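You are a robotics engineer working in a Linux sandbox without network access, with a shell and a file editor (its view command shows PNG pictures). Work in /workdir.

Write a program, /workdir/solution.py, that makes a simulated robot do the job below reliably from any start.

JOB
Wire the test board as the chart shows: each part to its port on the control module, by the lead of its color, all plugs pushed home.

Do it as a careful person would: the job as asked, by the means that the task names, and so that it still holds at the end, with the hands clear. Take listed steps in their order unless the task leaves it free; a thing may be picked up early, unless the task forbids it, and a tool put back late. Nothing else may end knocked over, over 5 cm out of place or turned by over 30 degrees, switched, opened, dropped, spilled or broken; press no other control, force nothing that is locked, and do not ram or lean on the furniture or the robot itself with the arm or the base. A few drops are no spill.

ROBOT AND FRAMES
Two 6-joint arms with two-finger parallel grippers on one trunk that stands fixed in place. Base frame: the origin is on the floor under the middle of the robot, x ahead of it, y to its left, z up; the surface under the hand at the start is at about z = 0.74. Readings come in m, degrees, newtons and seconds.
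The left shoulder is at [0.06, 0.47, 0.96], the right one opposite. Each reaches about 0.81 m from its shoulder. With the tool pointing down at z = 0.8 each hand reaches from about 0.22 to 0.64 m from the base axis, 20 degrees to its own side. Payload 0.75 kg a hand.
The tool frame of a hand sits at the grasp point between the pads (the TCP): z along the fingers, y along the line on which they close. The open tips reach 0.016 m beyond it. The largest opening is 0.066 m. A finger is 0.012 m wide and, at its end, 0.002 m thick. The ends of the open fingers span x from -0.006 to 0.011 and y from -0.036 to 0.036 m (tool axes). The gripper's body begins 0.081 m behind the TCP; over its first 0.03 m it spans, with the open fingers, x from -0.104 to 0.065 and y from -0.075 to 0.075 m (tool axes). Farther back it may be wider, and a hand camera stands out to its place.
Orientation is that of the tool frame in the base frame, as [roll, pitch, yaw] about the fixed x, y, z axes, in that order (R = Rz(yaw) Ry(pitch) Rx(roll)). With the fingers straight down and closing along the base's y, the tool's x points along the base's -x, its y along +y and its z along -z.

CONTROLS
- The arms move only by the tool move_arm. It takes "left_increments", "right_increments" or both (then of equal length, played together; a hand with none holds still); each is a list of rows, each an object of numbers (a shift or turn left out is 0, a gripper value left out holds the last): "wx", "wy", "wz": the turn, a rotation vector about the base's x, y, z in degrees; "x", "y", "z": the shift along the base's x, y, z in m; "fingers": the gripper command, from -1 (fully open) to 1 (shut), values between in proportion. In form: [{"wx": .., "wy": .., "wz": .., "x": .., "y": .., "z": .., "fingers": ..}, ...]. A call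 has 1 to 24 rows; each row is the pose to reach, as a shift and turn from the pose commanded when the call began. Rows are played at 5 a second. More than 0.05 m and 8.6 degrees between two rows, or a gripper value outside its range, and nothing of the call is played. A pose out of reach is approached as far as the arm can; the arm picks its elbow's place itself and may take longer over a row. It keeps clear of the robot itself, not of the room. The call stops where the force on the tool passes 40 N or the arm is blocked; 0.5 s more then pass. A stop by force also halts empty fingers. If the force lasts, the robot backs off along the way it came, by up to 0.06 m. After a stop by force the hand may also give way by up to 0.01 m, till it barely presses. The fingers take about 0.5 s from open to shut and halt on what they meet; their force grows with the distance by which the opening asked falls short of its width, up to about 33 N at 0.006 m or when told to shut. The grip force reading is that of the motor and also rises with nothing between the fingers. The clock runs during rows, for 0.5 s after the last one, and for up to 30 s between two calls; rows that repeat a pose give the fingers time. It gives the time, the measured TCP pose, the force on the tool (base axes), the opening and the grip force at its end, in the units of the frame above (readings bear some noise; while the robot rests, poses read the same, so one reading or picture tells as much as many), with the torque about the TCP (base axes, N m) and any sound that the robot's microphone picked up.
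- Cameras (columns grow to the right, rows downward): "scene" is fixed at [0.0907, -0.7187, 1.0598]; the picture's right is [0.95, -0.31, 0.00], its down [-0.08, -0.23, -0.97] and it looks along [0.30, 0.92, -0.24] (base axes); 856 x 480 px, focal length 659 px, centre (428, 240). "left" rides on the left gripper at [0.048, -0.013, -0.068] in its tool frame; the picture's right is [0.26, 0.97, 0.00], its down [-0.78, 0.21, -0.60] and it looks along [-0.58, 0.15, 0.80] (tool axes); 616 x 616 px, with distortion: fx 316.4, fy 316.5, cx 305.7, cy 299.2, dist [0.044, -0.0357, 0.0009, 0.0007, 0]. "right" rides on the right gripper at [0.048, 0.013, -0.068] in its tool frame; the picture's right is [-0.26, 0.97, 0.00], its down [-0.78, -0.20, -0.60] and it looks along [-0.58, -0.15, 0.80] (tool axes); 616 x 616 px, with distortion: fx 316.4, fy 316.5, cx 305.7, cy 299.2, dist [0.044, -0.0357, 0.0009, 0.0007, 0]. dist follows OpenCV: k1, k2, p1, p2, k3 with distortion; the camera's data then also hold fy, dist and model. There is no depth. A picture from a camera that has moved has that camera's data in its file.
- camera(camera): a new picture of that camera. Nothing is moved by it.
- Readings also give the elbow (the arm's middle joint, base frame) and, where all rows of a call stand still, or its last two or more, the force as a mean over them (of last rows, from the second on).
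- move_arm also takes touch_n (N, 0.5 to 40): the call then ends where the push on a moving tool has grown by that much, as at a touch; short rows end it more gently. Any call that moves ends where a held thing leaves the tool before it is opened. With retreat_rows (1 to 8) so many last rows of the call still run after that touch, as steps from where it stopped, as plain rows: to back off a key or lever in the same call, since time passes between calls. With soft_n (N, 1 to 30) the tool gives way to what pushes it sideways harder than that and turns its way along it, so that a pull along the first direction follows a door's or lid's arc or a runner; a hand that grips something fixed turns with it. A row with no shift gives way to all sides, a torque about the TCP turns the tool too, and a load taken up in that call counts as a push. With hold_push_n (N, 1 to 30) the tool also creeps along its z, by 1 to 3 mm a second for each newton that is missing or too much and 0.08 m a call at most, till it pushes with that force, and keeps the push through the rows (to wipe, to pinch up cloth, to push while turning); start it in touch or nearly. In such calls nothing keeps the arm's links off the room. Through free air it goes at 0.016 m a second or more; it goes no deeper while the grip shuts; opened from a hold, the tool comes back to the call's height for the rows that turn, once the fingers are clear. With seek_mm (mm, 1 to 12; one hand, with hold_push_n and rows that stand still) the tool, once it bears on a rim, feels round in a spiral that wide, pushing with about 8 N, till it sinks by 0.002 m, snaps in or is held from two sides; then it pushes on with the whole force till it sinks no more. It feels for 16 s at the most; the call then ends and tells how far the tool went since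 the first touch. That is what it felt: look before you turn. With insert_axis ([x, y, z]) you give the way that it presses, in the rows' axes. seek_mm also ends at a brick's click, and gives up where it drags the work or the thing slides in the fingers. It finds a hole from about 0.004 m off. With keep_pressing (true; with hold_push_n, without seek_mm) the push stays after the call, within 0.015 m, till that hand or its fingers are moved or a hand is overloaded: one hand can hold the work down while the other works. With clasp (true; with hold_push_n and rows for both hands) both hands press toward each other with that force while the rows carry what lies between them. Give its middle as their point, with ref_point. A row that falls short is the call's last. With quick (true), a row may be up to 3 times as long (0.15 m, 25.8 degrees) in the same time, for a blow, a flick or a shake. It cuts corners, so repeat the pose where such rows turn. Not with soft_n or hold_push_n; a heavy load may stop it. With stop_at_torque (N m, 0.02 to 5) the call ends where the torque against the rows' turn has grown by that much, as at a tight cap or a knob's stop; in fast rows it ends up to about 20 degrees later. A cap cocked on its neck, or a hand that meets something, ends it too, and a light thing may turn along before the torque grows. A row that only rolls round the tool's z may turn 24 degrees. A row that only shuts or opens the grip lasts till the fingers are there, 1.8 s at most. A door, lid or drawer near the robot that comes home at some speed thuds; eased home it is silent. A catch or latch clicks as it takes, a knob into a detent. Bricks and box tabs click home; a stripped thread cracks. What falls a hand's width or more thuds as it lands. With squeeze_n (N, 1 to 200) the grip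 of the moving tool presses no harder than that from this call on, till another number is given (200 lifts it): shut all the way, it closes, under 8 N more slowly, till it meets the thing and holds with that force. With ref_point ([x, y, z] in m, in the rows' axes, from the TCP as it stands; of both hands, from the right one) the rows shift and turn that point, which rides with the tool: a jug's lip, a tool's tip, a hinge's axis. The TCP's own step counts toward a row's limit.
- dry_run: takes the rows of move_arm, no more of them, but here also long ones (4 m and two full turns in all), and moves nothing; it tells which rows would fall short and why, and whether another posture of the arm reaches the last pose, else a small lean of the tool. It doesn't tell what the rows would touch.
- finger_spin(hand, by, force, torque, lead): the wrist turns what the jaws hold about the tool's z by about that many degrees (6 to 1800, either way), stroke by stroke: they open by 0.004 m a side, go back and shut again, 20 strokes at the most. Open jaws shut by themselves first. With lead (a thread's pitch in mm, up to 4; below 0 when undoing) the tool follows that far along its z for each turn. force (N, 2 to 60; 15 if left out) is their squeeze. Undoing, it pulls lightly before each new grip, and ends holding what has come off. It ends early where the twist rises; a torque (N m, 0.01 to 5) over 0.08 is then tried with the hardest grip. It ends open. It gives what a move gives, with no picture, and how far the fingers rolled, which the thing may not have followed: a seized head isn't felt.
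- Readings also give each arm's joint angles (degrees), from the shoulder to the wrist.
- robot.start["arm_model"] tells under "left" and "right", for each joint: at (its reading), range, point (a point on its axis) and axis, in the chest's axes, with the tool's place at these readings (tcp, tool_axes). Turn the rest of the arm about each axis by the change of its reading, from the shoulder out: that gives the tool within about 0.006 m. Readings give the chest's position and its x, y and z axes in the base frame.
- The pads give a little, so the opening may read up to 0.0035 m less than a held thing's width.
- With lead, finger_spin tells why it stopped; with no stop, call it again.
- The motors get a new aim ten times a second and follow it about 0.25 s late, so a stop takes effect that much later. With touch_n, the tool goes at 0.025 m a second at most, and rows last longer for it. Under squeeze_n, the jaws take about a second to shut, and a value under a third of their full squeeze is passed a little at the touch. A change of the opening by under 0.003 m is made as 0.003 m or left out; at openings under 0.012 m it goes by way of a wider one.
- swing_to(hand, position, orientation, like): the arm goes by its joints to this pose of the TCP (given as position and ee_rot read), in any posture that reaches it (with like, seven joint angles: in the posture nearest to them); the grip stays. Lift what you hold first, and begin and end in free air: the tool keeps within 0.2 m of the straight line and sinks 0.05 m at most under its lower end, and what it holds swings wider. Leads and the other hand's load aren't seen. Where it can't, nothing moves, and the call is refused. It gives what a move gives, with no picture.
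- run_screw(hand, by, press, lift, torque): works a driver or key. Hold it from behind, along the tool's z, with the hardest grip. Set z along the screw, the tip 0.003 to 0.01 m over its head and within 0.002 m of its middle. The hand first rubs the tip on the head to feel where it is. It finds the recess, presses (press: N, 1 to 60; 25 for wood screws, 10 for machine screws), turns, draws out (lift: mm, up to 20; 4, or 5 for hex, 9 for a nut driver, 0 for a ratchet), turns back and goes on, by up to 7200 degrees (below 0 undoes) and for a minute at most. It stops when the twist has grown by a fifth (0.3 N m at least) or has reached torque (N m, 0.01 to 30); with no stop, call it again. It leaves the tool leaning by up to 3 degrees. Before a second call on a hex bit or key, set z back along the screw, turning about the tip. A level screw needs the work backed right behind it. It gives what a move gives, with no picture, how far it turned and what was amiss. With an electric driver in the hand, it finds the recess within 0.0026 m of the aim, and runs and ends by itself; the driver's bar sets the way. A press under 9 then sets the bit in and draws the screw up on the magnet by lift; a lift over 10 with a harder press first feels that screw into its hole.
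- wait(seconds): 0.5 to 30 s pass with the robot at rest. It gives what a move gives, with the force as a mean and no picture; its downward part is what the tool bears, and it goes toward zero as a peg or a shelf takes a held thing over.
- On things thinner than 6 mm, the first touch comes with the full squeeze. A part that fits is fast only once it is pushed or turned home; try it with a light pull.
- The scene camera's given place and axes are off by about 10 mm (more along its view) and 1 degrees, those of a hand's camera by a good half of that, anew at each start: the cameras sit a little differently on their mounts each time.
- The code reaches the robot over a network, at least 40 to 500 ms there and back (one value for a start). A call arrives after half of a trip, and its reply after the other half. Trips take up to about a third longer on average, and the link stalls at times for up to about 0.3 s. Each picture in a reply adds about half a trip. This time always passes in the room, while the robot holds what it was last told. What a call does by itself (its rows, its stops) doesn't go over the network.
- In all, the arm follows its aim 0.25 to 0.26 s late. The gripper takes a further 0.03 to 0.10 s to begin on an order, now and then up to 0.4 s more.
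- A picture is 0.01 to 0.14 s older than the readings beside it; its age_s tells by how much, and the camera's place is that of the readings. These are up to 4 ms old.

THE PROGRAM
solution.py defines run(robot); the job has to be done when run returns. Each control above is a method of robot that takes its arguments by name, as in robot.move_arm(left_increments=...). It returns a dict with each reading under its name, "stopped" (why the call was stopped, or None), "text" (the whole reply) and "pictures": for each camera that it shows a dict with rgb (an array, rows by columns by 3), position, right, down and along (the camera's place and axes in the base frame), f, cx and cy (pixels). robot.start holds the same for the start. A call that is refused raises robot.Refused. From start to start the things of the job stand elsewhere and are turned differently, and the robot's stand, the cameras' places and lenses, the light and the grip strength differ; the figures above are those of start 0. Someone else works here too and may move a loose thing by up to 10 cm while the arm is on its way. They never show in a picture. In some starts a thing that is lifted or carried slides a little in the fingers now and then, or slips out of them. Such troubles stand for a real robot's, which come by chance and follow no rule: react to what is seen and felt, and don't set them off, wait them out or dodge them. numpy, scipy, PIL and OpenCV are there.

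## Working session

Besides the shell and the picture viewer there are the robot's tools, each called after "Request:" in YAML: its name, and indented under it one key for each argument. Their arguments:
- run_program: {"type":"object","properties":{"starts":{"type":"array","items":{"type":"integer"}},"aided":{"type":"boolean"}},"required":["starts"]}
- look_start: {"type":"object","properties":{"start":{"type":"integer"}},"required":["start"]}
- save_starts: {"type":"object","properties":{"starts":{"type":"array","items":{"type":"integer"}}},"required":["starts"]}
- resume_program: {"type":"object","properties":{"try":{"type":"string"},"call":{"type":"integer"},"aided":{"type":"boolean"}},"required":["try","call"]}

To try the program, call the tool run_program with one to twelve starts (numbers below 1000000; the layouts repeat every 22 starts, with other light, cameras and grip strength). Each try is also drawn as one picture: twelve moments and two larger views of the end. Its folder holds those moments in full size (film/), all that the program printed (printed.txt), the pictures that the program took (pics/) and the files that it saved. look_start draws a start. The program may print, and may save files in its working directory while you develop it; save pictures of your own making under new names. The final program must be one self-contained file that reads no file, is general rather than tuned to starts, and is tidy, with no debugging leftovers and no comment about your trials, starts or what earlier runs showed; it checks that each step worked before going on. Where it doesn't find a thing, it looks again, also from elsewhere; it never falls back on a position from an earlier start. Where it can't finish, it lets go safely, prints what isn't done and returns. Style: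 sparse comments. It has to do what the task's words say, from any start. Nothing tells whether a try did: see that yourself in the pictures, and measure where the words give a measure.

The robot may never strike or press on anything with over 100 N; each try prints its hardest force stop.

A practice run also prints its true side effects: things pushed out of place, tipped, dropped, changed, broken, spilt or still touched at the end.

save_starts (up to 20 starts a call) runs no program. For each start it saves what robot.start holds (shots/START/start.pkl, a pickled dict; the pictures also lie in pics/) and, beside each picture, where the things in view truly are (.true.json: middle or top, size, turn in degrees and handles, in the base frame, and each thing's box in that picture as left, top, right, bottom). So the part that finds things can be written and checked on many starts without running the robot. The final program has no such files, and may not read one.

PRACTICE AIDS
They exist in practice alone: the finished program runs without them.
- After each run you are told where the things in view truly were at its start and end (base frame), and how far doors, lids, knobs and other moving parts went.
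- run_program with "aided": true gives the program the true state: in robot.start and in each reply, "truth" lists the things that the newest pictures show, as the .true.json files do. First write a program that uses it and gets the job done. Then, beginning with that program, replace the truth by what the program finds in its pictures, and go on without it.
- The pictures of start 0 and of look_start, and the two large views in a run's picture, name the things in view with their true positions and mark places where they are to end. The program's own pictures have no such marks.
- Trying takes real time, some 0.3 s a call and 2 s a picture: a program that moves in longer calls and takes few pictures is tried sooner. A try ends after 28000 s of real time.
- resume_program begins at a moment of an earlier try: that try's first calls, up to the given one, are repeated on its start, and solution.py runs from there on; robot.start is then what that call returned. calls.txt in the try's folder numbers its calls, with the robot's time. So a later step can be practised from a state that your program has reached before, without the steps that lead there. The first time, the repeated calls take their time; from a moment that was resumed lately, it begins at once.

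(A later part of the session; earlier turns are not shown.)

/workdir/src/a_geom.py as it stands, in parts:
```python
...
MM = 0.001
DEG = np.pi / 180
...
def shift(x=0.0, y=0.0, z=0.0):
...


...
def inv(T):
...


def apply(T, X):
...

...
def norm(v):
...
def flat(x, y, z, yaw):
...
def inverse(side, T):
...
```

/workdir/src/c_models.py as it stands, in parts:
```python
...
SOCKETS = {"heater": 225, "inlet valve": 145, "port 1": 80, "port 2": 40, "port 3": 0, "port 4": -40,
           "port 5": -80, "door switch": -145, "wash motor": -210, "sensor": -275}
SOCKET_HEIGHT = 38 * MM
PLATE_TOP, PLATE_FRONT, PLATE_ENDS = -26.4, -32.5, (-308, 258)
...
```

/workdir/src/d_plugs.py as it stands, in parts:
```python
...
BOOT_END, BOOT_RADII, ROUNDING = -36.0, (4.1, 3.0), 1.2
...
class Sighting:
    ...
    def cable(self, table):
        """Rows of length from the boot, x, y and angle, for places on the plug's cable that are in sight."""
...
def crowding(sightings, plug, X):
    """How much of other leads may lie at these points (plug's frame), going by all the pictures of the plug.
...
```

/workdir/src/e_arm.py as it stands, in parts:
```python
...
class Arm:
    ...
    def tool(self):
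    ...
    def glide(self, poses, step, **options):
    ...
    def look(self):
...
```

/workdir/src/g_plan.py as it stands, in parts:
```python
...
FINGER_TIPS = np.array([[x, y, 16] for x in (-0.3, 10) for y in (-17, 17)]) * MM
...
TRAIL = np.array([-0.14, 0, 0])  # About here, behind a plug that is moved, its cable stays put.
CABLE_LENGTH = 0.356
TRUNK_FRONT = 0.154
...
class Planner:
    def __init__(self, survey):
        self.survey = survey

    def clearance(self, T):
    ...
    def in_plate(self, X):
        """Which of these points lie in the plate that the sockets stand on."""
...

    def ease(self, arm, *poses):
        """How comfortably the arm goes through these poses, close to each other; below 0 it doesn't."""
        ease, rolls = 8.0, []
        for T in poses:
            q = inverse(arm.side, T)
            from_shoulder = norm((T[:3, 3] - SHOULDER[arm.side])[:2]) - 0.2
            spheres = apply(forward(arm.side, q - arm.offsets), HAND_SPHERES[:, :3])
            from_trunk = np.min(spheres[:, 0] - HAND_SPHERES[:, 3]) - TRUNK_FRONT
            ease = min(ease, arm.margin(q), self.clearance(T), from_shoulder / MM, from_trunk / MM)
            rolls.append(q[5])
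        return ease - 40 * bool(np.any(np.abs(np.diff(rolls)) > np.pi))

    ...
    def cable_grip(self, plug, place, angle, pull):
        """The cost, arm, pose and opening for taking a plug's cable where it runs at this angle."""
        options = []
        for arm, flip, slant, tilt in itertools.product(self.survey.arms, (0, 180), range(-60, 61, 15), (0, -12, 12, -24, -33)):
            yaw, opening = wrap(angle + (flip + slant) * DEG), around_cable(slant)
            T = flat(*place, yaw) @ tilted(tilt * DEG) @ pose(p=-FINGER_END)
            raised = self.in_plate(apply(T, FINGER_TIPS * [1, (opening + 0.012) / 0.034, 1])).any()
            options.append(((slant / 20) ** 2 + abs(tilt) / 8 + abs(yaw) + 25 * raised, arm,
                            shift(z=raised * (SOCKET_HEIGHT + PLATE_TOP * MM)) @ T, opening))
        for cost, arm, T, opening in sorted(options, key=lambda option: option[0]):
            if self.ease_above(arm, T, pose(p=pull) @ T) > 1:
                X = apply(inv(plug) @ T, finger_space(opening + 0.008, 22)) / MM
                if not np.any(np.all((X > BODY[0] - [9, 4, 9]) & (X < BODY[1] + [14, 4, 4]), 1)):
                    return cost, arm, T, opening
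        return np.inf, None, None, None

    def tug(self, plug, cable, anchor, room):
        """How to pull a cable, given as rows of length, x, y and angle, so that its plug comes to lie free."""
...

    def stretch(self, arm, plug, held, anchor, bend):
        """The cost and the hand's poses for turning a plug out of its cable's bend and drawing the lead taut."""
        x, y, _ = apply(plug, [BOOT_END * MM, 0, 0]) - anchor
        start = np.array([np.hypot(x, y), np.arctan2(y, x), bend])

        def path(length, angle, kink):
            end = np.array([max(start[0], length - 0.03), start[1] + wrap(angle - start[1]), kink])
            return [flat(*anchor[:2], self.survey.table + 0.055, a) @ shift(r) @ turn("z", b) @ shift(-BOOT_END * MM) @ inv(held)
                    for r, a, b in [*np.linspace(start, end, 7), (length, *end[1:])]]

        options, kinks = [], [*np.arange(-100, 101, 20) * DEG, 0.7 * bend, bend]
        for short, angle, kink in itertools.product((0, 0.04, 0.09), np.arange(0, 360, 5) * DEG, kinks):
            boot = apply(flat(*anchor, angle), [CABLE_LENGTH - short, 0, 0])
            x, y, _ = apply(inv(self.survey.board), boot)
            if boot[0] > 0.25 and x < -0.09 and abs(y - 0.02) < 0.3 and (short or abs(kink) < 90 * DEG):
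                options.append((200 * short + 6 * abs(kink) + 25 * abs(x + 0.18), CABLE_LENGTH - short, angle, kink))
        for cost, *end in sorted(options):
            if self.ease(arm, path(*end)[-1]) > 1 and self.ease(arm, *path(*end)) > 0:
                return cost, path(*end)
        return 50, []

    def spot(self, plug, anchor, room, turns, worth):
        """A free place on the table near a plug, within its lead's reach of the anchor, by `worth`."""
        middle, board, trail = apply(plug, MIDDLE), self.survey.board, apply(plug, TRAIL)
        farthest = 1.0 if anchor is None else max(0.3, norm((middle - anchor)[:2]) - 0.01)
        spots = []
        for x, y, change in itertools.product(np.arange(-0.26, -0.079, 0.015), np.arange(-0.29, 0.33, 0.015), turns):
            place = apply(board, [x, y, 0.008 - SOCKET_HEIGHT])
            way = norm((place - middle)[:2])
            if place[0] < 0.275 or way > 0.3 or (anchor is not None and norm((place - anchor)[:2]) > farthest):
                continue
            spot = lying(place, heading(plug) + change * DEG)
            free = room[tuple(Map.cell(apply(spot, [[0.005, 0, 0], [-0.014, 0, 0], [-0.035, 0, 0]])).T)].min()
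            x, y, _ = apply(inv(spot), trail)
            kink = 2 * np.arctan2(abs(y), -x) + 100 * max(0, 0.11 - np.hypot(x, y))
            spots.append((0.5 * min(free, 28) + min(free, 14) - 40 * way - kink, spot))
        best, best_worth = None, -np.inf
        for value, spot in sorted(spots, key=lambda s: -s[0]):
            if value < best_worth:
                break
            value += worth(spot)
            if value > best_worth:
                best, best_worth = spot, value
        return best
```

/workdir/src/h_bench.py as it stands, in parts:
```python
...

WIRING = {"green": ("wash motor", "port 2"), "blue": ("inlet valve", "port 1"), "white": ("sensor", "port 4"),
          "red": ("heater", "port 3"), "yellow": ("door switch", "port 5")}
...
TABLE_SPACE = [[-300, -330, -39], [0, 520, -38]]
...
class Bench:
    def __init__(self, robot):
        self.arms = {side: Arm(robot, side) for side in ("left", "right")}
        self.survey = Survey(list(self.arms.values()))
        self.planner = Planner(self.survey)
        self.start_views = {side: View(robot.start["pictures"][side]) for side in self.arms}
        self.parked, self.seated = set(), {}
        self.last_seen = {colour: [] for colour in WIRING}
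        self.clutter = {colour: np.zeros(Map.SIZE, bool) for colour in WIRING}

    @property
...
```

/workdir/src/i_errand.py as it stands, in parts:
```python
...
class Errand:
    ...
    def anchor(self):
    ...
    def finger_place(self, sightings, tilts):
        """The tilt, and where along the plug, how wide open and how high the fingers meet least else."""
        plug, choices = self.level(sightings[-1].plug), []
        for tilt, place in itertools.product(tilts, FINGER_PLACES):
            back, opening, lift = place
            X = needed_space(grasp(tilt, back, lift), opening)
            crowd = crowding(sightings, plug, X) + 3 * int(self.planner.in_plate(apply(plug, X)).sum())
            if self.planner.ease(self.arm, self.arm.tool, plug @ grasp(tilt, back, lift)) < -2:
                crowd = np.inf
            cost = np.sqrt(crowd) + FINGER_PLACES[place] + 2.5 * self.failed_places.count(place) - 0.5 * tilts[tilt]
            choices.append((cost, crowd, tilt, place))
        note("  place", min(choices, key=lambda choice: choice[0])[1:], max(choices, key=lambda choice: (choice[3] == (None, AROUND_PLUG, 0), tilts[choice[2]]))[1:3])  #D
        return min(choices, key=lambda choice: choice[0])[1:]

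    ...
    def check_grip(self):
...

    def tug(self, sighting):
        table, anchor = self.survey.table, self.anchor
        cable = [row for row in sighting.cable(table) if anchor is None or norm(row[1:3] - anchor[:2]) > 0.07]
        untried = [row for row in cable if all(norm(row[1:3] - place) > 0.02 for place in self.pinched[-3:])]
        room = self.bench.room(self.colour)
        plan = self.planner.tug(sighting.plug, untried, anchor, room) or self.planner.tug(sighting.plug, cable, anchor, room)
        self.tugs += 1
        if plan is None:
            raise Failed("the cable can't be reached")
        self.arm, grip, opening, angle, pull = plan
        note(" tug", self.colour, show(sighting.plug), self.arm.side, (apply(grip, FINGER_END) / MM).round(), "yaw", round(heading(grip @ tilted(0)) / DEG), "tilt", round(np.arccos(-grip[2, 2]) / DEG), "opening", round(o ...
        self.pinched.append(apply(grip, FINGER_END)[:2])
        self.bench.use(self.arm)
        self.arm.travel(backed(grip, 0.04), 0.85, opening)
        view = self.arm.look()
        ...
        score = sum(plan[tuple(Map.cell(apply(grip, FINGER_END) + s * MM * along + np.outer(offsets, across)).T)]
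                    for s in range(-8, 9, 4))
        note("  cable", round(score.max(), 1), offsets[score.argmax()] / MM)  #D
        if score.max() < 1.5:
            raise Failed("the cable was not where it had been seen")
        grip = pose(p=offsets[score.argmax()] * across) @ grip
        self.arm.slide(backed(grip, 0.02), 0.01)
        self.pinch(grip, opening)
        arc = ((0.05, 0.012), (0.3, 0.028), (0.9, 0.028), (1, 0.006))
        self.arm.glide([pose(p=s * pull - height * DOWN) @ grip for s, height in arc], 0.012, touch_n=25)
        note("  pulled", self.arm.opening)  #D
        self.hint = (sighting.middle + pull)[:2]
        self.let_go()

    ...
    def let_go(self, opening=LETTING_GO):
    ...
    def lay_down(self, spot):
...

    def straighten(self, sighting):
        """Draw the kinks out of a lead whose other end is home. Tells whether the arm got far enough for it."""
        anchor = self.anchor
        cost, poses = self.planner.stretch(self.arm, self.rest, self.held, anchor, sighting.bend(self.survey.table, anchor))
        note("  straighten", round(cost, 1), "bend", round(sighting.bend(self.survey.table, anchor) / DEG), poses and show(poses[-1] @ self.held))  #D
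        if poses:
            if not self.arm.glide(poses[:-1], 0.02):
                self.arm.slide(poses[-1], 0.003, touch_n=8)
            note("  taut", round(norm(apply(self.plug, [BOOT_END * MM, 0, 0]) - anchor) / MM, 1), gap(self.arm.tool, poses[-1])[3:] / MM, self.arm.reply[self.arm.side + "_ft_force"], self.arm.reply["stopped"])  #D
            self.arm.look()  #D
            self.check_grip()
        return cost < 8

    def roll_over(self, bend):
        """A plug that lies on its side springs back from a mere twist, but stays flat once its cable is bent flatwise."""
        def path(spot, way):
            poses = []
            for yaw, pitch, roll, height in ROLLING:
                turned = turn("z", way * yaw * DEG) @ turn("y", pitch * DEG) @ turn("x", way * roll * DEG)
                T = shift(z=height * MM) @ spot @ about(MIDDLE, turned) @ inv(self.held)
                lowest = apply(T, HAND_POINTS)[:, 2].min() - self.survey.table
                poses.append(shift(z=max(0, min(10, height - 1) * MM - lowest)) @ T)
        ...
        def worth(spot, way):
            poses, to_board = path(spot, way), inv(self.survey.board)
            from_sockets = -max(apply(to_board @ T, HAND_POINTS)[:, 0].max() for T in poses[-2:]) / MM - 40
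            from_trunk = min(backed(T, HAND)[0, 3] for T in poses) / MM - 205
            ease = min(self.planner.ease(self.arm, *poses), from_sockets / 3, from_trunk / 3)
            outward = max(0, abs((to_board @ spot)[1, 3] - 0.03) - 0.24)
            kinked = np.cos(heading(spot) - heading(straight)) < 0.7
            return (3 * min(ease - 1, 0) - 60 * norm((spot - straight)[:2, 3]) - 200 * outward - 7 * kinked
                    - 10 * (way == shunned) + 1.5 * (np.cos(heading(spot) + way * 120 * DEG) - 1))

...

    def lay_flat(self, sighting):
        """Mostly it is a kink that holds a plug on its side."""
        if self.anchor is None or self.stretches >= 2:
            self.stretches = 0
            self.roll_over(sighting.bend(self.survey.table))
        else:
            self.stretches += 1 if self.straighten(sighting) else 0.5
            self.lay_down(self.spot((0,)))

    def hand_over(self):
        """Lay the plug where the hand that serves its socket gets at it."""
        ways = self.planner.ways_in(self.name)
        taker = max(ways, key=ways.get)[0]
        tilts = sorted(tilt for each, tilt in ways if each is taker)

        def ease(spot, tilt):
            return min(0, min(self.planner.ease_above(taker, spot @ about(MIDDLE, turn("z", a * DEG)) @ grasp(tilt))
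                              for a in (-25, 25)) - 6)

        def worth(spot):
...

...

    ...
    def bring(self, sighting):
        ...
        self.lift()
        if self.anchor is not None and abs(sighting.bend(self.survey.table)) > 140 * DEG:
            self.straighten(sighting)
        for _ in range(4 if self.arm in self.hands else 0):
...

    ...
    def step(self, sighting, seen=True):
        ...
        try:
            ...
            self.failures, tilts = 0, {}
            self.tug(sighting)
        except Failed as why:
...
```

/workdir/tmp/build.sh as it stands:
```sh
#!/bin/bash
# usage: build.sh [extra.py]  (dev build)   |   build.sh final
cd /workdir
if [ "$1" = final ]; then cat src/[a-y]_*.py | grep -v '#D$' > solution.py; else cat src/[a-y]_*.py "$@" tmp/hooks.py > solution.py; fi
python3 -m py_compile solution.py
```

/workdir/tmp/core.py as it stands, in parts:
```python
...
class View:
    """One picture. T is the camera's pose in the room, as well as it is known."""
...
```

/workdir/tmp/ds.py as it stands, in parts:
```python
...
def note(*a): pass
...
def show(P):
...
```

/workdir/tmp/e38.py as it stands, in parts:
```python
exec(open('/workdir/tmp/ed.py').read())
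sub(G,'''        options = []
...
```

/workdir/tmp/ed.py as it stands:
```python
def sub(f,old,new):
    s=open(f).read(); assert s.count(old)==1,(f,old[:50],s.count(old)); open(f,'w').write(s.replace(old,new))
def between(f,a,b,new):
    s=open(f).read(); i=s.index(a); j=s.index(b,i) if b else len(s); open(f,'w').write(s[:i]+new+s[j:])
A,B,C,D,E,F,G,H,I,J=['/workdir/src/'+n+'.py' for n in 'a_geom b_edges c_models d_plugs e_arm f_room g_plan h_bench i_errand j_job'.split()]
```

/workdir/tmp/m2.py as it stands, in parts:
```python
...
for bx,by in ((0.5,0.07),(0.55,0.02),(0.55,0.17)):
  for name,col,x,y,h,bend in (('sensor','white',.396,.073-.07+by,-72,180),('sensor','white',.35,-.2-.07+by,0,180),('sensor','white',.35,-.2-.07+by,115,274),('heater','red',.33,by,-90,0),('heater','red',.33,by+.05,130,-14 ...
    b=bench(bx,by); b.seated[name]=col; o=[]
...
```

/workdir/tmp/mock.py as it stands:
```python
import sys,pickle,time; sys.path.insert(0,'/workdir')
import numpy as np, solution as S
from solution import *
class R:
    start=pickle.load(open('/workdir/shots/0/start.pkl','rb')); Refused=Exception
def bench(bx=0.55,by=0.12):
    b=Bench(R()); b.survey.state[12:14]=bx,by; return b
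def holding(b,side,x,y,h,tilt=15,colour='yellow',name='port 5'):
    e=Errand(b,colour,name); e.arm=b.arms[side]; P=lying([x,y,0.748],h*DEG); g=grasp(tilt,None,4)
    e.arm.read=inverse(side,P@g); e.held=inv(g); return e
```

View /workdir/tmp/v1.png

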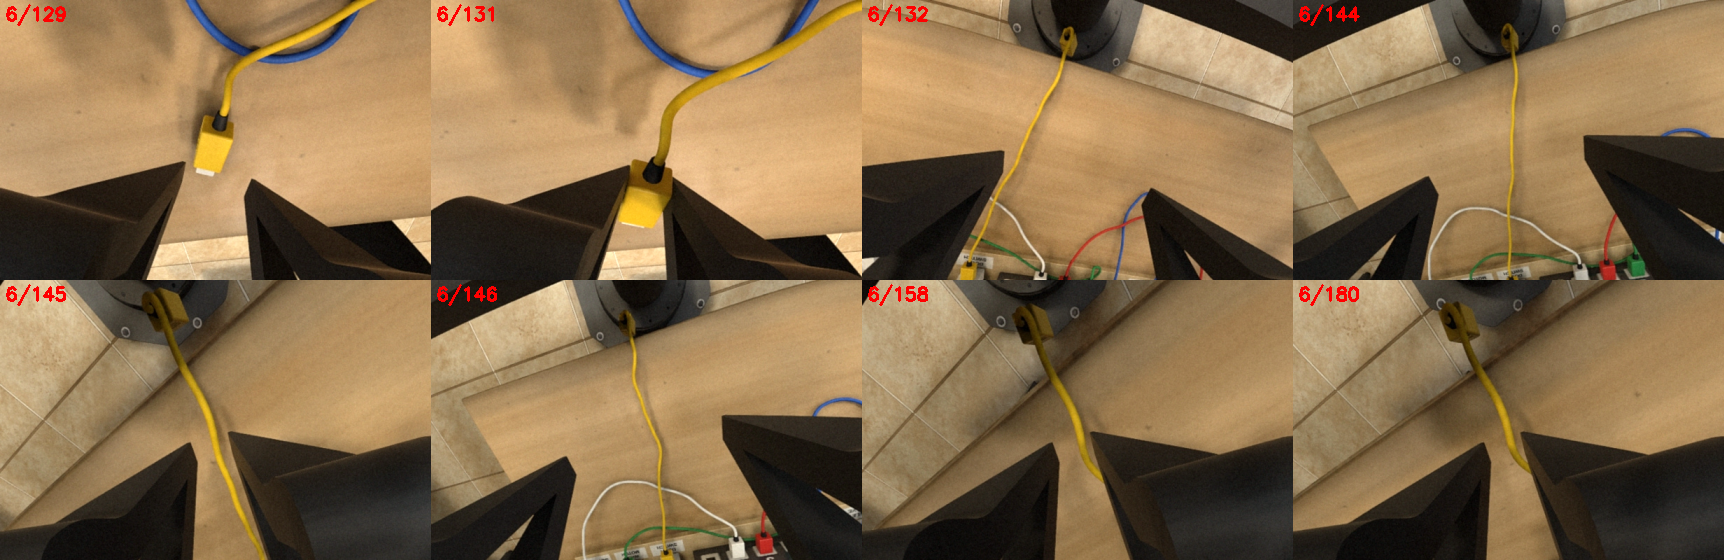

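```bash
cd /workdir; python3 tmp/tr.py 029_start9 545 680 | grep -v "refit\|place\|checkp\| look\|sees" | cut -c1-150 | head -64
```

```text
547/p127l  in hand 0.47 [(31, 59), (7, 21)] [ 0. 2.7 -0.1 -1. -0. -2.3]
  board (117, 0.62, (7, 17)) plug [ -0.3 3.2 -0.3 -19.1 -2.9 -4.6]
  press 5 [-8.8 -2. -4.1] [ 0.9 1.1 -0.2] [-25.4, 9.1, 2.5] 48.1
  press 6 [-8.6 -2.5 -4.4] [0.6 1. 0.] [-26.8, 8.6, 1.5] 48.1
  press 6 [-8.7 -3.7 -4.5] [ 0.5 0.8 -0.4] [-26.4, 9.5, 0.4] 48.1
554/p128l  in hand 0.49 [(29, 59), (10, 21)] [ 0.1 5.3 0.1 -1.7 -0.4 0.2]
  board (133, 0.71, (16, 26)) plug [ 0.5 5.5 0.2 -20.8 -5.3 -1.]
  pad [-12.8 1. -4.1] ease 8.0
556/p129l  in hand 0.49 [(29, 58), (10, 21)] [ 0. 3.3 0.3 -2.7 -0.2 0.5]
  board (155, 0.85, (7, 7)) plug [ -0.7 2.8 1.1 -28.8 6. 5.1]
  pad [-9.8 1.2 -5.3] ease 7.5
  pad [-9.8 1.2 -5.3] ease 7.5
  spot (416 119 746 | r0 p0 h0) 0
  retilt 26 20 -28 0
  miss [ 4.2 -1.6 8.1] [-5.0, 7.1, 12.3]
  take red (424 113 745 | r1 p-0 h-35) left 10 for port 3
  miss [ 0. -1.2 1.8] [-7.4, 6.8, 5.0]
  grip 0.0172
573/p134l  in hand 0.72 [(37, 59), (21, 21)] [ 0.1 2.2 -0.4 2.9 -0.1 -1.]
  draped 0
  pad [-14.5 -0. 0.9] ease 7.0
575/p135l  in hand 0.55 [(25, 59), (19, 21)] [ 0.1 -0.3 -0.4 0.5 0. 0.]
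  board (124, 0.57, (19, 29)) plug [ 0.1 0.5 -0.4 -36.6 1.2 -3.4]
  pad [-15. -0.2 1.] ease 7.1
577/p136l  in hand 0.66 [(32, 59), (21, 21)] [-0.1 -2.6 0.5 1.1 0. 0.3]
  board (137, 0.66, (20, 30)) plug [ 0.2 -2.6 0.4 -26.1 -2.1 0.7]
  pad [-16. -0.1 1.4] ease 7.5
579/p137l  in hand 0.68 [(33, 59), (21, 21)] [-0. -0.1 0.1 0.1 0.1 -0.1]
  board (131, 0.75, (14, 14)) plug [ -0.6 -0.5 0.4 -19.5 1. 0.4]
  press 5 [ 1. 1.3 -2.2] [ 0.8 0.4 -0.3] [-11.5, 5.5, 4.9] 50.6
  press 6 [ 0.9 1.4 -2.3] [ 0.4 0.3 -0.1] [-14.0, 7.1, 1.1] 50.5
  press 6 [ 0.8 1.5 -2.1] [ 0.5 0.2 -0.4] [-13.4, 7.1, 1.5] 50.4
586/p138l  in hand 0.55 [(37, 59), (7, 21)] [ 0.1 0.3 -0. 10.3 -0.2 -0.3]
  board (130, 0.74, (11, 11)) plug [ 0.4 -0.2 -0.4 -20.3 0.8 -0.]
  press 5 [-9.6 -5.9 -4.1] [ 0.2 1.5 -0.6] [-21.9, 8.3, 4.2] 50.3
  press 6 [-9.5 -6.4 -4.9] [ 0.4 1.2 -0.7] [-23.0, 9.1, 2.8] 50.4
  press 6 [-9.5 -8.1 -6.] [ 0.1 1. -0.9] [-20.4, 6.7, -1.2] 50.5
593/p139l  in hand 0.66 [(39, 59), (14, 21)] [-0. -2.6 0.3 9.2 -0.1 1.4]
  board (114, 0.7, (16, 18)) plug [ -0.7 -0.6 -0.8 -10.3 -8.2 -3.3]
  press 5 [ 0.3 0. -0.9] [ 0.3 0.3 -0.1] [-13.5, 6.5, 2.7] 50.2
  press 6 [-0.4 -1. -2.5] [ 0.3 0.2 -0.5] [-14.6, 6.9, 1.6] 50.3
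  [call 597] stopped in row 5 (left hand): LIMIT at 40 N 
  press 6 [-1.7 -1.5 -2.1] [ 0.2 0.5 -0.4] [-2.2, 1.7, 0.4] 50.2
599/p140l  in hand 0.3 [(10, 56), (13, 21)] [ -0. 31.8 -0.1 -11.6 -0.1 -4.6]
  board None plug [ 0.2 -0.1 -0.7 -22. 0.4 -0.2]
  press 5 [ 0.2 -0.2 -1.1] [ 0.1 0.3 -0.3] [-10.5, 4.9, 1.2] 49.8
  press 6 [-0.1 -0.7 -1.8] [ 0.2 0.2 -0.5] [-12.5, 4.6, -1.7] 49.8
  press 6 [ 0. -1. -1.4] [ 0.2 0.2 -0.6] [-14.3, 5.5, 0.5] 49.8
606/p141l  in hand 0.47 [(25, 58), (12, 21)] [ 0. 16.1 -0.1 -3.3 -0.2 -4.6]
  board (113, 0.55, (15, 18)) plug [ 0.2 -1.3 0. -22.1 1.1 1.]
  press 5 [-0.9 -1.4 -0.9] [ 0.6 0.5 -0.3] [-12.1, 4.3, 3.3] 50.5
  press 6 [-0.6 -3.6 -1.1] [ 0.2 0.3 -0.6] [-13.8, 5.5, 1.3] 50.5
  press 6 [-0.4 -3.2 -1.8] [ 0.4 0.1 -1.] [-11.1, 3.7, -0.1] 50.6
613/p142l  in hand 0.61 [(37, 59), (12, 21)] [ 0.2 -3.5 -0.4 -0.1 -0.5 2.6]
  board (108, 0.58, (17, 17)) plug [ 0.2 -3.7 -1.4 -20.7 -4.3 2.3]
  pad [-25.2 0.4 0.2] ease 8.0
  spot (416 134 746 | r0 p0 h-1) 0
  retilt 3 20 28 0
  miss [-0.5 -2.1 1.2] [0.8, -3.0, 11.0]
  take red (395 102 747 | r90 p-0 h-86) left 0 for port 3
  miss [-0. 1.5 -0.7] [-3.8, 4.3, 3.1]
  grip 0.0148
  straighten 0.2 bend 18 (301 51 793 | r0 p0 h-115)
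  [call 630] stopped in row 4 (left hand): the force on the tool changed by as much as was asked
```

```bash
cd /workdir && python3 tmp/tr.py 029_start9 640 1000 | grep -E "take red|tug red|FAILED red|LIMIT|miss" | cut -c1-150 | head -30;  python3 tmp/tr.py 029_start9 640 1000 | grep -A1 "tug red" | grep cable | head -4; python3 tmp/tr.py 029_start5 560 690 | grep -E "take|FAILED|in hand|press 31|snap" | cut -c1-140 | head -40
```

```text
  miss [-1.8 -0.9 -0.7] [0.6, -1.0, 1.8]
  miss [-0.3 -0.8 0.] [-5.1, 6.3, 1.7]
  miss [-0.8 -1.4 1.5] [-2.4, 3.3, 3.3]
  miss [-1.4 1.7 -0.3] [1.2, 0.5, 2.7]
  miss [-0.8 -3.2 3.4] [1.5, -3.3, 24.1]
  miss [0.4 0. 0.] [-3.0, 1.4, 3.2]
  [call 705] stopped in row 24 (left hand): LIMIT at 40 N 
  [call 707] stopped in row 4 (left hand): LIMIT at 49 N 
  miss [-1.4 0.9 0.4] [1.2, -0.7, 10.5]
  miss [ 2.3 -1.5 2.7] [-1.7, 0.2, -4.3]
  miss [-1.6 1.6 -3.8] [1.7, 0.1, 2.9]
  miss [ 2.2 -2.8 4.] [-0.7, 0.5, -5.3]
  miss [ 4.6 -2.8 2.2] [-4.2, 1.6, 2.3]
  miss [ 2.8 -1.6 0.5] [4.6, -2.7, 9.2]
  miss [0. 0.6 0.2] [-2.9, 1.6, 2.7]
  miss [ 1.1 -0.1 -0.2] [-6.3, 5.5, 8.3]
  miss [-1.3 1.4 1.1] [0.5, -1.8, 3.1]
  miss [ 1.7 -0.8 0.3] [-4.0, 2.7, 4.3]
  miss [-1. 2.2 -0.3] [0.7, -1.7, 2.9]
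  [call 799] stopped in row 4 (left hand): LIMIT at 40 N 
  miss [-0.7 -1.6 1.9] [-1.0, -0.8, 5.1]
  miss [-1.3 0.4 0.1] [1.8, 0.3, 6.7]
  miss [ 2.9 -0. 3.] [-0.4, -0.4, -4.8]
  miss [-0.6 1.9 -2.] [-4.9, 1.8, 1.5]
  miss [-0.4 0.7 2.1] [5.3, -3.2, -3.5]
  miss [-0.4 -0. -0.6] [-2.1, 1.5, 1.7]
  take red (436 63 746 | r-0 p-0 h-114) left 0 for port 3
  tug red (436 63 746 | r-0 p-0 h-114) left [451. 94. 751.] yaw 68 tilt 0 opening 0.016 [-56.4 20.5 0.]
  miss [ 2.1 -2.5 17.9] [-11.0, 9.2, 27.9]
 FAILED red port 3 the fingers did not get down
874/p210l  cable 2.7 1.0
885/p213l  cable 3.0 -3.0
896/p216l  cable 2.9 8.0
909/p219l  cable 2.4 0.0
  take red (294 223 742 | r-1 p-1 h-9) left 20 for port 3
573/p133l  in hand 0.85 [(47, 59), (21, 21)] [-0.1 1.6 -0.2 1.4 0.1 0.8]
575/p134l  in hand 0.88 [(49, 59), (21, 21)] [-0.1 -0.5 0.1 0.1 0.1 0.2]
577/p135l  in hand 0.86 [(48, 59), (21, 21)] [-0.1 -0.2 0.1 0.2 0.1 -0.1]
579/p136l  in hand 0.86 [(48, 59), (21, 21)] [-0.1 -0.1 0. 0.2 0.1 -0.2]
  press 31 [10.3 -1.4 -1.7] [ 0.7 -0.3 -1.1] [-35.8, 4.1, -0.9] 49.8
593/p137l  in hand 0.78 [(41, 58), (21, 21)] [-0.1 3.5 -0.3 -0.2 0.1 -1.]
 FAILED red port 3 the plug did not go home
  take red (410 152 743 | r1 p-0 h5) left 40 for port 3
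608/p141l  in hand 0.89 [(47, 55), (21, 21)] [ 0. 2.1 0. -1.4 -0.1 0.]
610/p142l  in hand 0.85 [(43, 54), (21, 21)] [-0. 0. -0.1 0.4 0.1 -0.1]
612/p143l  in hand 0.85 [(43, 54), (21, 21)] [-0.1 -0.1 0. 0.1 0.1 -0.]
614/p144l  in hand 0.86 [(44, 55), (21, 21)] [-0. -0.2 -0. 0.2 0. 0.]
  press 31 [ 9.8 -2.2 0.2] [ 0.6 -0.4 -0.6] [-30.3, -0.6, -3.7] 48.2
626/p145l  in hand 0.8 [(41, 54), (19, 21)] [-0.1 3.1 -0.3 -0.4 -0. -1.]
 FAILED red port 3 the plug did not go home
  take red (415 185 743 | r0 p-1 h26) left 10 for port 3
  take yellow (211 -107 744 | r0 p0 h-92) None {} for door switch
  take yellow (258 -98 745 | r1 p0 h-123) left 40 for door switch
668/p153l  in hand 0.84 [(43, 55), (21, 21)] [-0.1 0.9 -0.2 -0.4 0.1 -0.5]
671/p154l  in hand 0.86 [(44, 55), (21, 21)] [-0.1 0. -0.1 -0. 0.1 0.]
673/p155l  in hand 0.76 [(37, 55), (21, 21)] [-0.1 0.2 -0. 0. 0. -0.2]
675/p156l  in hand 0.82 [(41, 55), (21, 21)] [-0.1 -0.3 -0.1 0.4 0. 0.]
  [call 680] heard: snap
  take yellow (220 283 744 | r1 p-0 h116) None {} for port 5
```

```bash
cd /workdir && python3 tmp/mv.py 4 0.7 029_start9:122,127,137,209,210,213 029_start5:136,137,144,145 029_start18:78,79; python3 tmp/tr.py 029_start5 579 593 | cut -c1-130;  python3 tmp/tr.py 029_start5 850 993 | grep -E "take|FAILED|check port 3|press|snap|DOUB|SEAT" | cut -c1-130 | tail -32
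```

```text
579/p136l  in hand 0.86 [(48, 59), (21, 21)] [-0.1 -0.1 0. 0.2 0.1 -0.2]
  board (125, 0.79, (0, 0)) plug [ -0.2 0.1 0. -19.8 0.3 -1.]
  press 5 [ 1.7 4.8 -4.4] [0.7 0.8 0.3] [-10.7, 4.9, 1.6] 49.0
  press 6 [ 1.9 2.6 -3.3] [ 0.5 0.1 -0.1] [-10.8, 2.7, -1.0] 48.9
  press 11 [ 1.9 1.5 -2.9] [ 0.9 0.5 -0.] [-22.8, 8.7, 4.0] 49.1
  press 6 [ 5.4 0.1 -1.6] [ 0.4 -0.4 -0.4] [-6.5, 2.3, -2.7] 49.1
  press 11 [ 7.2 -0.3 -1.4] [ 0.4 0.1 -0.2] [-13.5, 1.3, 2.0] 49.4
  press 16 [ 7.4 -0.6 -1.6] [ 0.6 -0.1 -0.5] [-21.7, 5.3, 0.0] 49.5
  press 22 [ 9.2 -1.1 -1.7] [ 0.6 -0.2 -0.6] [-28.0, 3.6, 1.0] 49.7
  press 26 [10. -1. -1.5] [ 0.5 -0.4 -0.6] [-32.9, 5.9, -0.4] 49.7
  press 28 [10.1 -1.2 -1.5] [ 0.7 -0.3 -0.9] [-34.1, 5.2, -1.1] 49.8
  press 31 [10.3 -1.4 -1.7] [ 0.7 -0.3 -1.1] [-35.8, 4.1, -0.9] 49.8
593/p137l  in hand 0.78 [(41, 58), (21, 21)] [-0.1 3.5 -0.3 -0.2 0.1 -1.]
  board (125, 0.74, (5, 8)) plug [ 0.6 3.2 -1.6 -21.7 -0.4 -2.4]
 FAILED red port 3 the plug did not go home
  spot (420 158 744 | r0 p0 h-2) 0
  miss [ 0.7 -0.5 1.7] [-3.3, 3.0, 2.6]
  checkpoint 598
  press 6 [ 4.9 -0.6 1.] [ 0.4 0. -0.5] [-7.4, 2.0, 1.0] 47.3
  press 11 [ 6.8 -1. 0.7] [ 0.2 0.2 -0.3] [-13.8, 0.9, 3.4] 47.4
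  press 16 [ 8. -1.4 0.2] [ 0.3 0.3 -0.4] [-26.1, 7.8, 5.6] 47.7
  press 22 [ 9.2 -1.8 -0.2] [ 0.6 0.1 -0.7] [-28.0, 5.6, 0.2] 47.9
  press 26 [ 9.7 -2.1 -0.7] [ 0.3 0.2 -0.6] [-29.5, 2.7, 0.8] 47.9
  press 28 [ 9.8 -1.9 -0.9] [ 0.2 -0. -0.7] [-31.2, 0.4, -0.1] 47.9
  press 31 [10. -2. -0.8] [ 0.5 0. -0.8] [-34.3, 4.5, -1.4] 48.0
  [call 873] heard: snap
 FAILED red port 3 the plug did not go home
  take red (419 137 744 | r1 p-1 h-1) left 10 for port 3
  press 5 [ 2.3 -0.9 -0.5] [ 0.2 0.4 -0.2] [-5.9, 1.2, 3.1] 52.8
  press 6 [ 4.5 -0.4 -0.5] [ 0.2 -0.6 -0.5] [-3.1, -2.4, -2.0] 52.7
  press 11 [ 6.6 -1. -0.7] [ 0.5 0.2 -0.4] [-21.2, 7.8, 3.2] 53.5
  press 16 [ 8.4 -1.3 -0.4] [ 0.4 0.2 -0.5] [-23.4, 5.7, 1.1] 53.6
  [call 903] heard: snap
  press 22 [ 9.8 -1.8 -0.5] [ 0.5 0. -0.5] [-30.9, 7.4, 3.1] 53.9
  press 18 [ 9.9 -1.6 -0.7] [ 0.5 0.2 -0.2] [-22.9, 4.5, 4.2] 54.0
 SEATED red port 3 2010
917/p214l  check port 3 (0.85, 87, [-0.1, 0.4, -2., -2.8, 0.4, -0.1]
  press 16 [ 6.8 -0.8 -0.] [ 0.5 -0. -0.4] [-20.1, 1.1, -0.3] 49.6
  press 22 [ 6.9 -1. -0.2] [ 0.5 -0.1 -0.9] [-25.0, 1.9, -2.3] 49.6
  press 26 [ 7.2 -1.2 -0.2] [ 0.5 -0.1 -1.1] [-29.8, 1.9, 0.8] 49.6
  press 28 [ 7.3 -1. -0.5] [ 0.6 -0. -1.1] [-32.8, 3.6, 1.8] 49.7
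  press 31 [ 8.3 -0.9 -0.] [ 0.8 -0.3 -1.4] [-35.0, 2.8, -0.9] 49.7
 DOUBTED ['port 3']
950/p224l  check port 3 (0.82, 84, [ 0.1, 0.6, -1.6, -2.4, 0.4, -0.2]
  press 16 [ 8.3 -0.7 -0.8] [ 0.7 0.5 -0.2] [-24.4, 6.5, 2.4] 50.1
  press 22 [ 8.9 -0.7 -1.1] [ 0.6 0.3 -0.2] [-27.2, 4.9, -0.1] 50.1
  press 26 [10.5 -0.6 -0.9] [ 0.5 -0.1 -0.7] [-28.5, 3.0, -2.2] 50.1
  press 28 [10.6 -0.7 -0.9] [ 0.5 0.1 -0.6] [-27.8, 1.1, -5.1] 50.2
  press 31 [11.5 -1. -0.9] [ 0.5 -0.2 -0.8] [-31.9, 2.6, -3.6] 50.2
 DOUBTED ['port 3']
```

View /workdir/tmp/v.png

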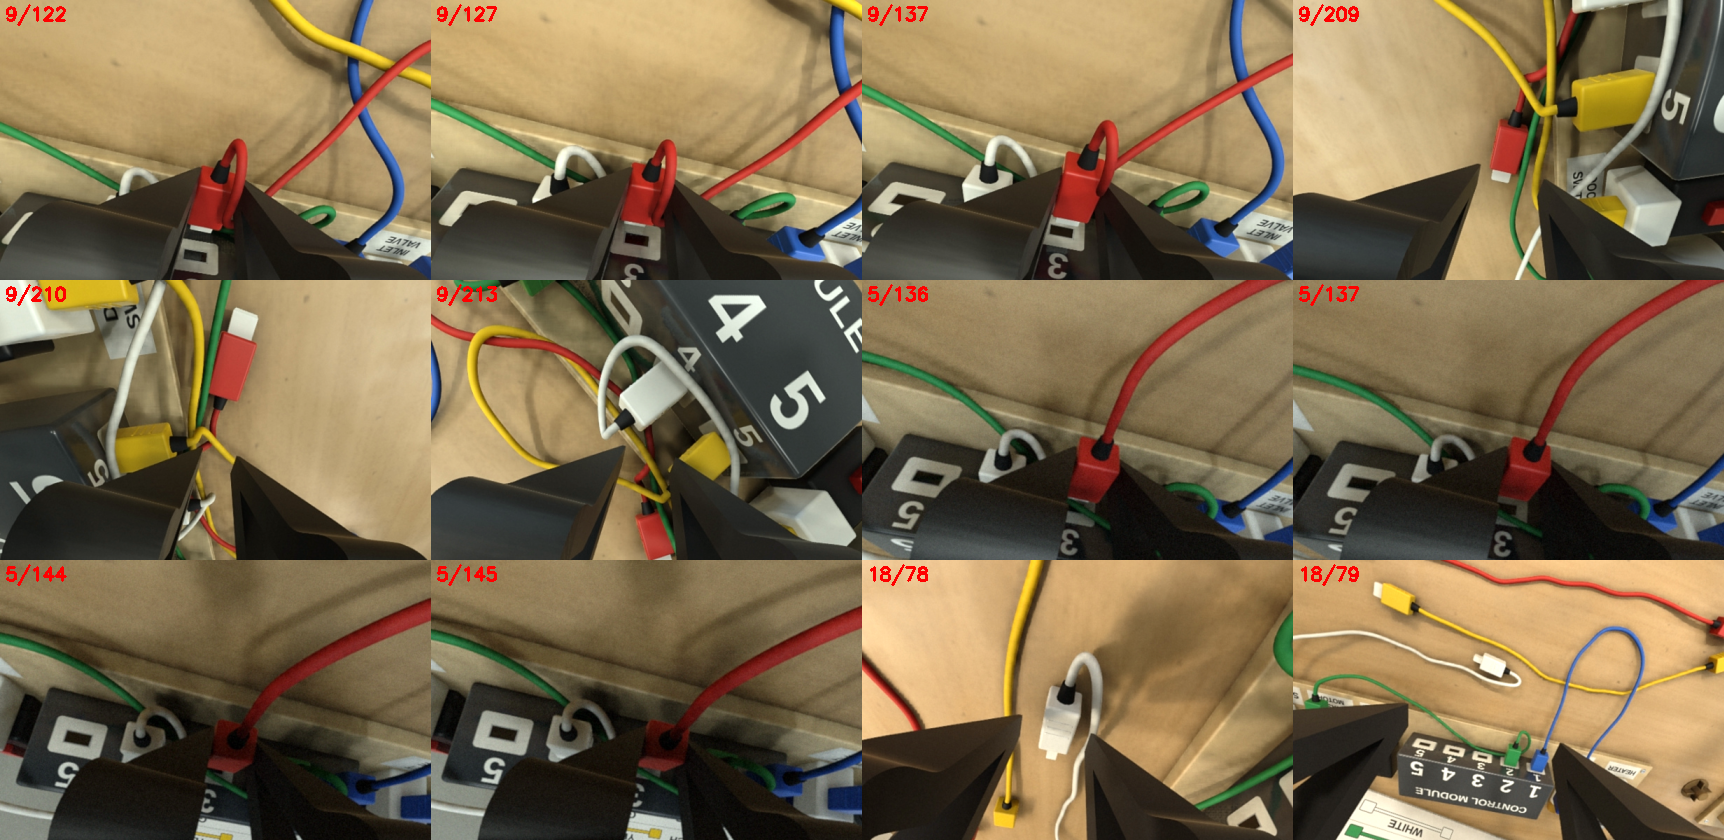

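```bash
cd /workdir; cat > tmp/e39.py <<'E'
exec(open('/workdir/tmp/ed.py').read())
sub(G,"CABLE_LENGTH = 0.356","CABLE_LENGTH = 0.354")
sub(G,'''    def __init__(self, survey):
        self.survey = survey
''','''    def __init__(self, survey, seated):
        self.survey, self.seated = survey, seated
''')
sub(G,'''    def ease(self, arm, *poses):''','''    def under_plugs(self, X):
        """Which of these points a finger can't come down on for a plug that is home."""
        x, y, _ = apply(inv(self.survey.board), X).T / MM
        return (x > BOOT_END - 10) & np.any([np.abs(y - SOCKETS[name]) < 18 for name in self.seated], 0)

    def ease(self, arm, *poses):''')
sub(G,'''            raised = self.in_plate(apply(T, FINGER_TIPS * [1, (opening + 0.012) / 0.034, 1])).any()
            options.append(((slant / 20) ** 2 + abs(tilt) / 8 + abs(yaw) + 25 * raised, arm,
                            shift(z=raised * (SOCKET_HEIGHT + PLATE_TOP * MM)) @ T, opening))
''','''            tips = apply(T, FINGER_TIPS * [1, (opening + 0.012) / 0.034, 1])
            raised = self.in_plate(tips).any()
            if not self.under_plugs(tips).any():
                options.append(((slant / 20) ** 2 + abs(tilt) / 8 + abs(yaw) + 25 * raised, arm,
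                                shift(z=raised * (SOCKET_HEIGHT + PLATE_TOP * MM)) @ T, opening))
''')
sub(G,'''    def stretch(self, arm, plug, held, anchor, bend):''','''    def swing(self, plug, cable, anchor):
        """How to swing a lead about its anchor, so that a plug that hangs over the table's edge comes to lie on it."""
        options = []
        for (length, x, y, angle), way in itertools.product(cable, (-118, -108, 108, 118)):
            place, line = np.array([x, y, self.survey.table]), flat(*anchor[:2], self.survey.table, way * DEG)
            reach = min(cable[-1][0] - length + norm(cable[-1][1:3] - anchor[:2]), CABLE_LENGTH - length) - 0.015
            pull = apply(line, [reach, 0, 0]) - place
            if abs(apply(inv(self.survey.board) @ line, [CABLE_LENGTH, 0, 0])[1] - 0.05) < 0.32:
                options.append((length + norm(pull) / 4, place, angle, pull))
        for _, place, angle, pull in sorted(options, key=lambda option: option[0]):
            cost, *grip = self.cable_grip(plug, place, angle, pull)
            if cost < np.inf:
                return (*grip, angle, pull)
        return None

    def stretch(self, arm, plug, held, anchor, bend):''')
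sub(G,"farthest = 1.0 if anchor is None else max(0.3, norm((middle - anchor)[:2]) - 0.01)","farthest = 1.0 if anchor is None else np.clip(norm((middle - anchor)[:2]) - 0.01, 0.3, 0.345)")
sub(G,'''            spots.append((0.5 * min(free, 28) + min(free, 14) - 40 * way - kink, spot))''','''            over_edge = max(0, -0.3 - apply(inv(board) @ spot, [0.05, 0, 0])[0])
            spots.append((0.5 * min(free, 28) + min(free, 14) - 40 * way - kink - 300 * over_edge, spot))''')
sub(H,'''        self.planner = Planner(self.survey)
        self.start_views = {side: View(robot.start["pictures"][side]) for side in self.arms}
        self.parked, self.seated = set(), {}
''','''        self.parked, self.seated = set(), {}
        self.planner = Planner(self.survey, self.seated)
        self.start_views = {side: View(robot.start["pictures"][side]) for side in self.arms}
''')
sub(I,'''            crowd = crowding(sightings, plug, X) + 3 * int(self.planner.in_plate(apply(plug, X)).sum())''',
'''            in_board = self.planner.in_plate(apply(plug, X)) | self.planner.under_plugs(apply(plug, X))
            crowd = crowding(sightings, plug, X) + 3 * int(in_board.sum())''')
sub(I,'''    def tug(self, sighting):''','''    def tug(self, sighting, seen):''')
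sub(I,'''        plan = self.planner.tug(sighting.plug, untried, anchor, room) or self.planner.tug(sighting.plug, cable, anchor, room)
''','''        x, y, _ = apply(inv(self.survey.board), sighting.middle) / MM
        hangs = not seen and (x < TABLE_SPACE[0][0] or y < TABLE_SPACE[0][1])
        swing = self.planner.swing(sighting.plug, cable, anchor) if hangs else None
        plan = swing or self.planner.tug(sighting.plug, untried, anchor, room) or self.planner.tug(sighting.plug, cable, anchor, room)
''')
sub(I,'''        arc = ((0.05, 0.012), (0.3, 0.028), (0.9, 0.028), (1, 0.006))
''','''        top = 0.09 if swing else 0.028
        arc = ((0.05, 0.012), (0.3, top), (0.9, top), (1, 0.006))
''')
sub(I,'''        self.hint = (sighting.middle + pull)[:2]
        self.let_go()''','''        self.hint = (sighting.middle + pull)[:2]
        self.let_go()''')
sub(I,"            self.tug(sighting)","            self.tug(sighting, seen)")
between(I,'    def straighten(self, sighting):','    def roll_over','''    def straighten(self, sighting):
        """Draw the kinks out of a lead whose other end is home. Tells whether the arm got far enough for it."""
        bend = sighting.bend(self.survey.table, self.anchor)
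        cost, poses = self.planner.stretch(self.arm, self.rest, self.held, self.anchor, bend)
        note("  straighten", round(cost, 1), "bend", round(bend / DEG), poses and show(poses[-1] @ self.held))  #D
        stopped = not poses or self.arm.glide(poses, 0.012, touch_n=22)
        note("  taut", round(norm(apply(self.plug, [BOOT_END * MM, 0, 0]) - self.anchor) / MM, 1), self.arm.reply[self.arm.side + "_ft_force"], stopped)  #D
        self.arm.look()  #D
        self.hint = self.arm.tool[:2, 3]
        self.check_grip()
        return cost < 8 and not stopped

''')
sub(I,'''            kinked = np.cos(''','''            if self.anchor is not None:
                outward += max(0, norm(apply(poses[-3] @ self.held, [-0.045, 0, 0]) - self.anchor) - CABLE_LENGTH + 0.01) * 4
            kinked = np.cos(''')
between(I,'    def lay_flat(self, sighting):','    def hand_over','''    def lay_flat(self, sighting):
        """Roll a plug off its side, which works best once the old kinks are out of its cable."""
        bend = sighting.bend(self.survey.table)
        if self.anchor is None or abs(bend) < 30 * DEG:
            self.roll_over(bend)
        elif self.straighten(sighting) or self.stretches % 3 == 2:
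            self.roll_over(np.sign(bend) * 30 * DEG)
        else:
            self.stretches += 1
            self.lay_down(self.spot((0,)))

''')
sub(I,"> 140 * DEG:\n            self.straighten","> 70 * DEG:\n            self.straighten")
E
python3 tmp/e39.py; sed -i 's/b.seated=S\[.seated.\];/b.seated.update(S["seated"]);/' tmp/mkstate.py; tmp/build.sh; cat > tmp/m3.py <<'E'
from mock import *
for bx,by in ((0.5,0.02),(0.55,0.07),(0.5,0.17),(0.55,0.17)):
  for name,col in (('sensor','white'),('wash motor','green'),('door switch','yellow'),('heater','red'),('inlet valve','blue')):
    b=bench(bx,by); b.seated[name]=col; o=[]; a=b.anchor(col); s=1 if a[1]<by else -1
    for side in ('left','right'):
        x,y=a[0]-.14,a[1]+s*.25
        e=holding(b,side,x,y,s*60,15,col); P=e.plug
        if b.planner.ease(e.arm,e.arm.tool)<0: o.append('-'); continue
        c,poses=b.planner.stretch(e.arm,P,e.held,a,-s*60*DEG)
        if not poses: o.append('none'); continue
        e.arm.read=inverse(side,poses[-1]); e.carry=lambda p:None; e.arm.glide=lambda *a:True; e.let_go=lambda *a:None
        r=[]
        for bend in (30,-30):
            S._OUT.clear()
            try: e.roll_over(bend*DEG); r.append(S._OUT[0][7:].replace(' 748 | r0 p0','')+' way'+S._OUT[1].split()[2])
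            except Failed as w: r.append('NO ROOM '+S._OUT[0].split()[-1])
        o.append(f'{side[0]} {c:.0f} '+' ; '.join(r))
    print(bx,by,col[0],' || '.join(o))
E
cd tmp; time python3 m3.py
```

```text
0.5 0.02 w - || r 0 NO ROOM -35.2 ; (420 -165 h145) -18.2 way1
0.5 0.02 g l 0 (315 120 h55) -15.2 way1 ; NO ROOM -43.3 || r 6 NO ROOM -38.0 ; (405 -135 h145) -29.5 way1
0.5 0.02 y l 0 (315 150 h55) -5.5 way-1 ; (405 195 h85) -25.6 way1 || -
0.5 0.02 r l 1 (420 150 h-150) -17.8 way-1 ; NO ROOM -34.8 || r 1 NO ROOM -40.9 ; (315 -60 h-50) -16.2 way-1
0.5 0.02 b l 9 (420 135 h-160) -18.3 way-1 ; NO ROOM -35.4 || r 0 NO ROOM -40.6 ; (330 -150 h-55) -15.5 way-1
0.55 0.07 w l 0 (380 80 h85) -11.5 way-1 ; (380 80 h85) -28.6 way-1 || r 2 NO ROOM -33.3 ; (410 -115 h160) -16.8 way1
0.55 0.07 g l 0 (365 125 h85) -4.9 way-1 ; (440 185 h85) -19.7 way1 || -
0.55 0.07 y l 0 (365 200 h85) -4.3 way-1 ; (380 230 h85) -12.7 way1 || -
0.55 0.07 r l 0 (425 170 h-145) -15.2 way-1 ; (410 230 h-145) -25.4 way1 || -
0.55 0.07 b l 2 (410 110 h-160) -16.0 way-1 ; (410 185 h-160) -25.1 way1 || r 0 (380 -70 h-85) -28.8 way1 ; (380 -70 h-85) -11.7 way1
0.5 0.17 w l 0 (315 165 h55) -5.7 way-1 ; (390 210 h85) -19.2 way1 || -
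0.5 0.17 g l 0 (300 225 h85) -4.8 way-1 ; (345 270 h85) -13.3 way1 || -
0.5 0.17 y l 0 (315 300 h85) -4.3 way-1 ; (345 330 h85) -13.5 way1 || -
0.5 0.17 r l 0 (390 240 h-115) -14.5 way-1 ; (345 285 h-115) -14.1 way1 || -
0.5 0.17 b l 0 (390 240 h-115) -18.9 way-1 ; (285 270 h-85) -20.2 way1 || -
0.55 0.17 w l 0 (365 165 h85) -4.6 way-1 ; (410 210 h85) -14.7 way1 || -
0.55 0.17 g l 0 (350 225 h85) -4.8 way-1 ; (350 255 h85) -13.2 way1 || -
0.55 0.17 y l 0 (365 300 h85) -4.3 way-1 ; (350 315 h85) -12.6 way1 || -
0.55 0.17 r l 0 (425 165 h-145) -9.5 way-1 ; (290 285 h-85) -14.7 way1 || -
0.55 0.17 b l 0 (425 165 h-145) -13.8 way-1 ; (410 240 h-145) -23.6 way1 || -
real	6m35.324s
user	5m22.142s
sys	0m1.350s
```

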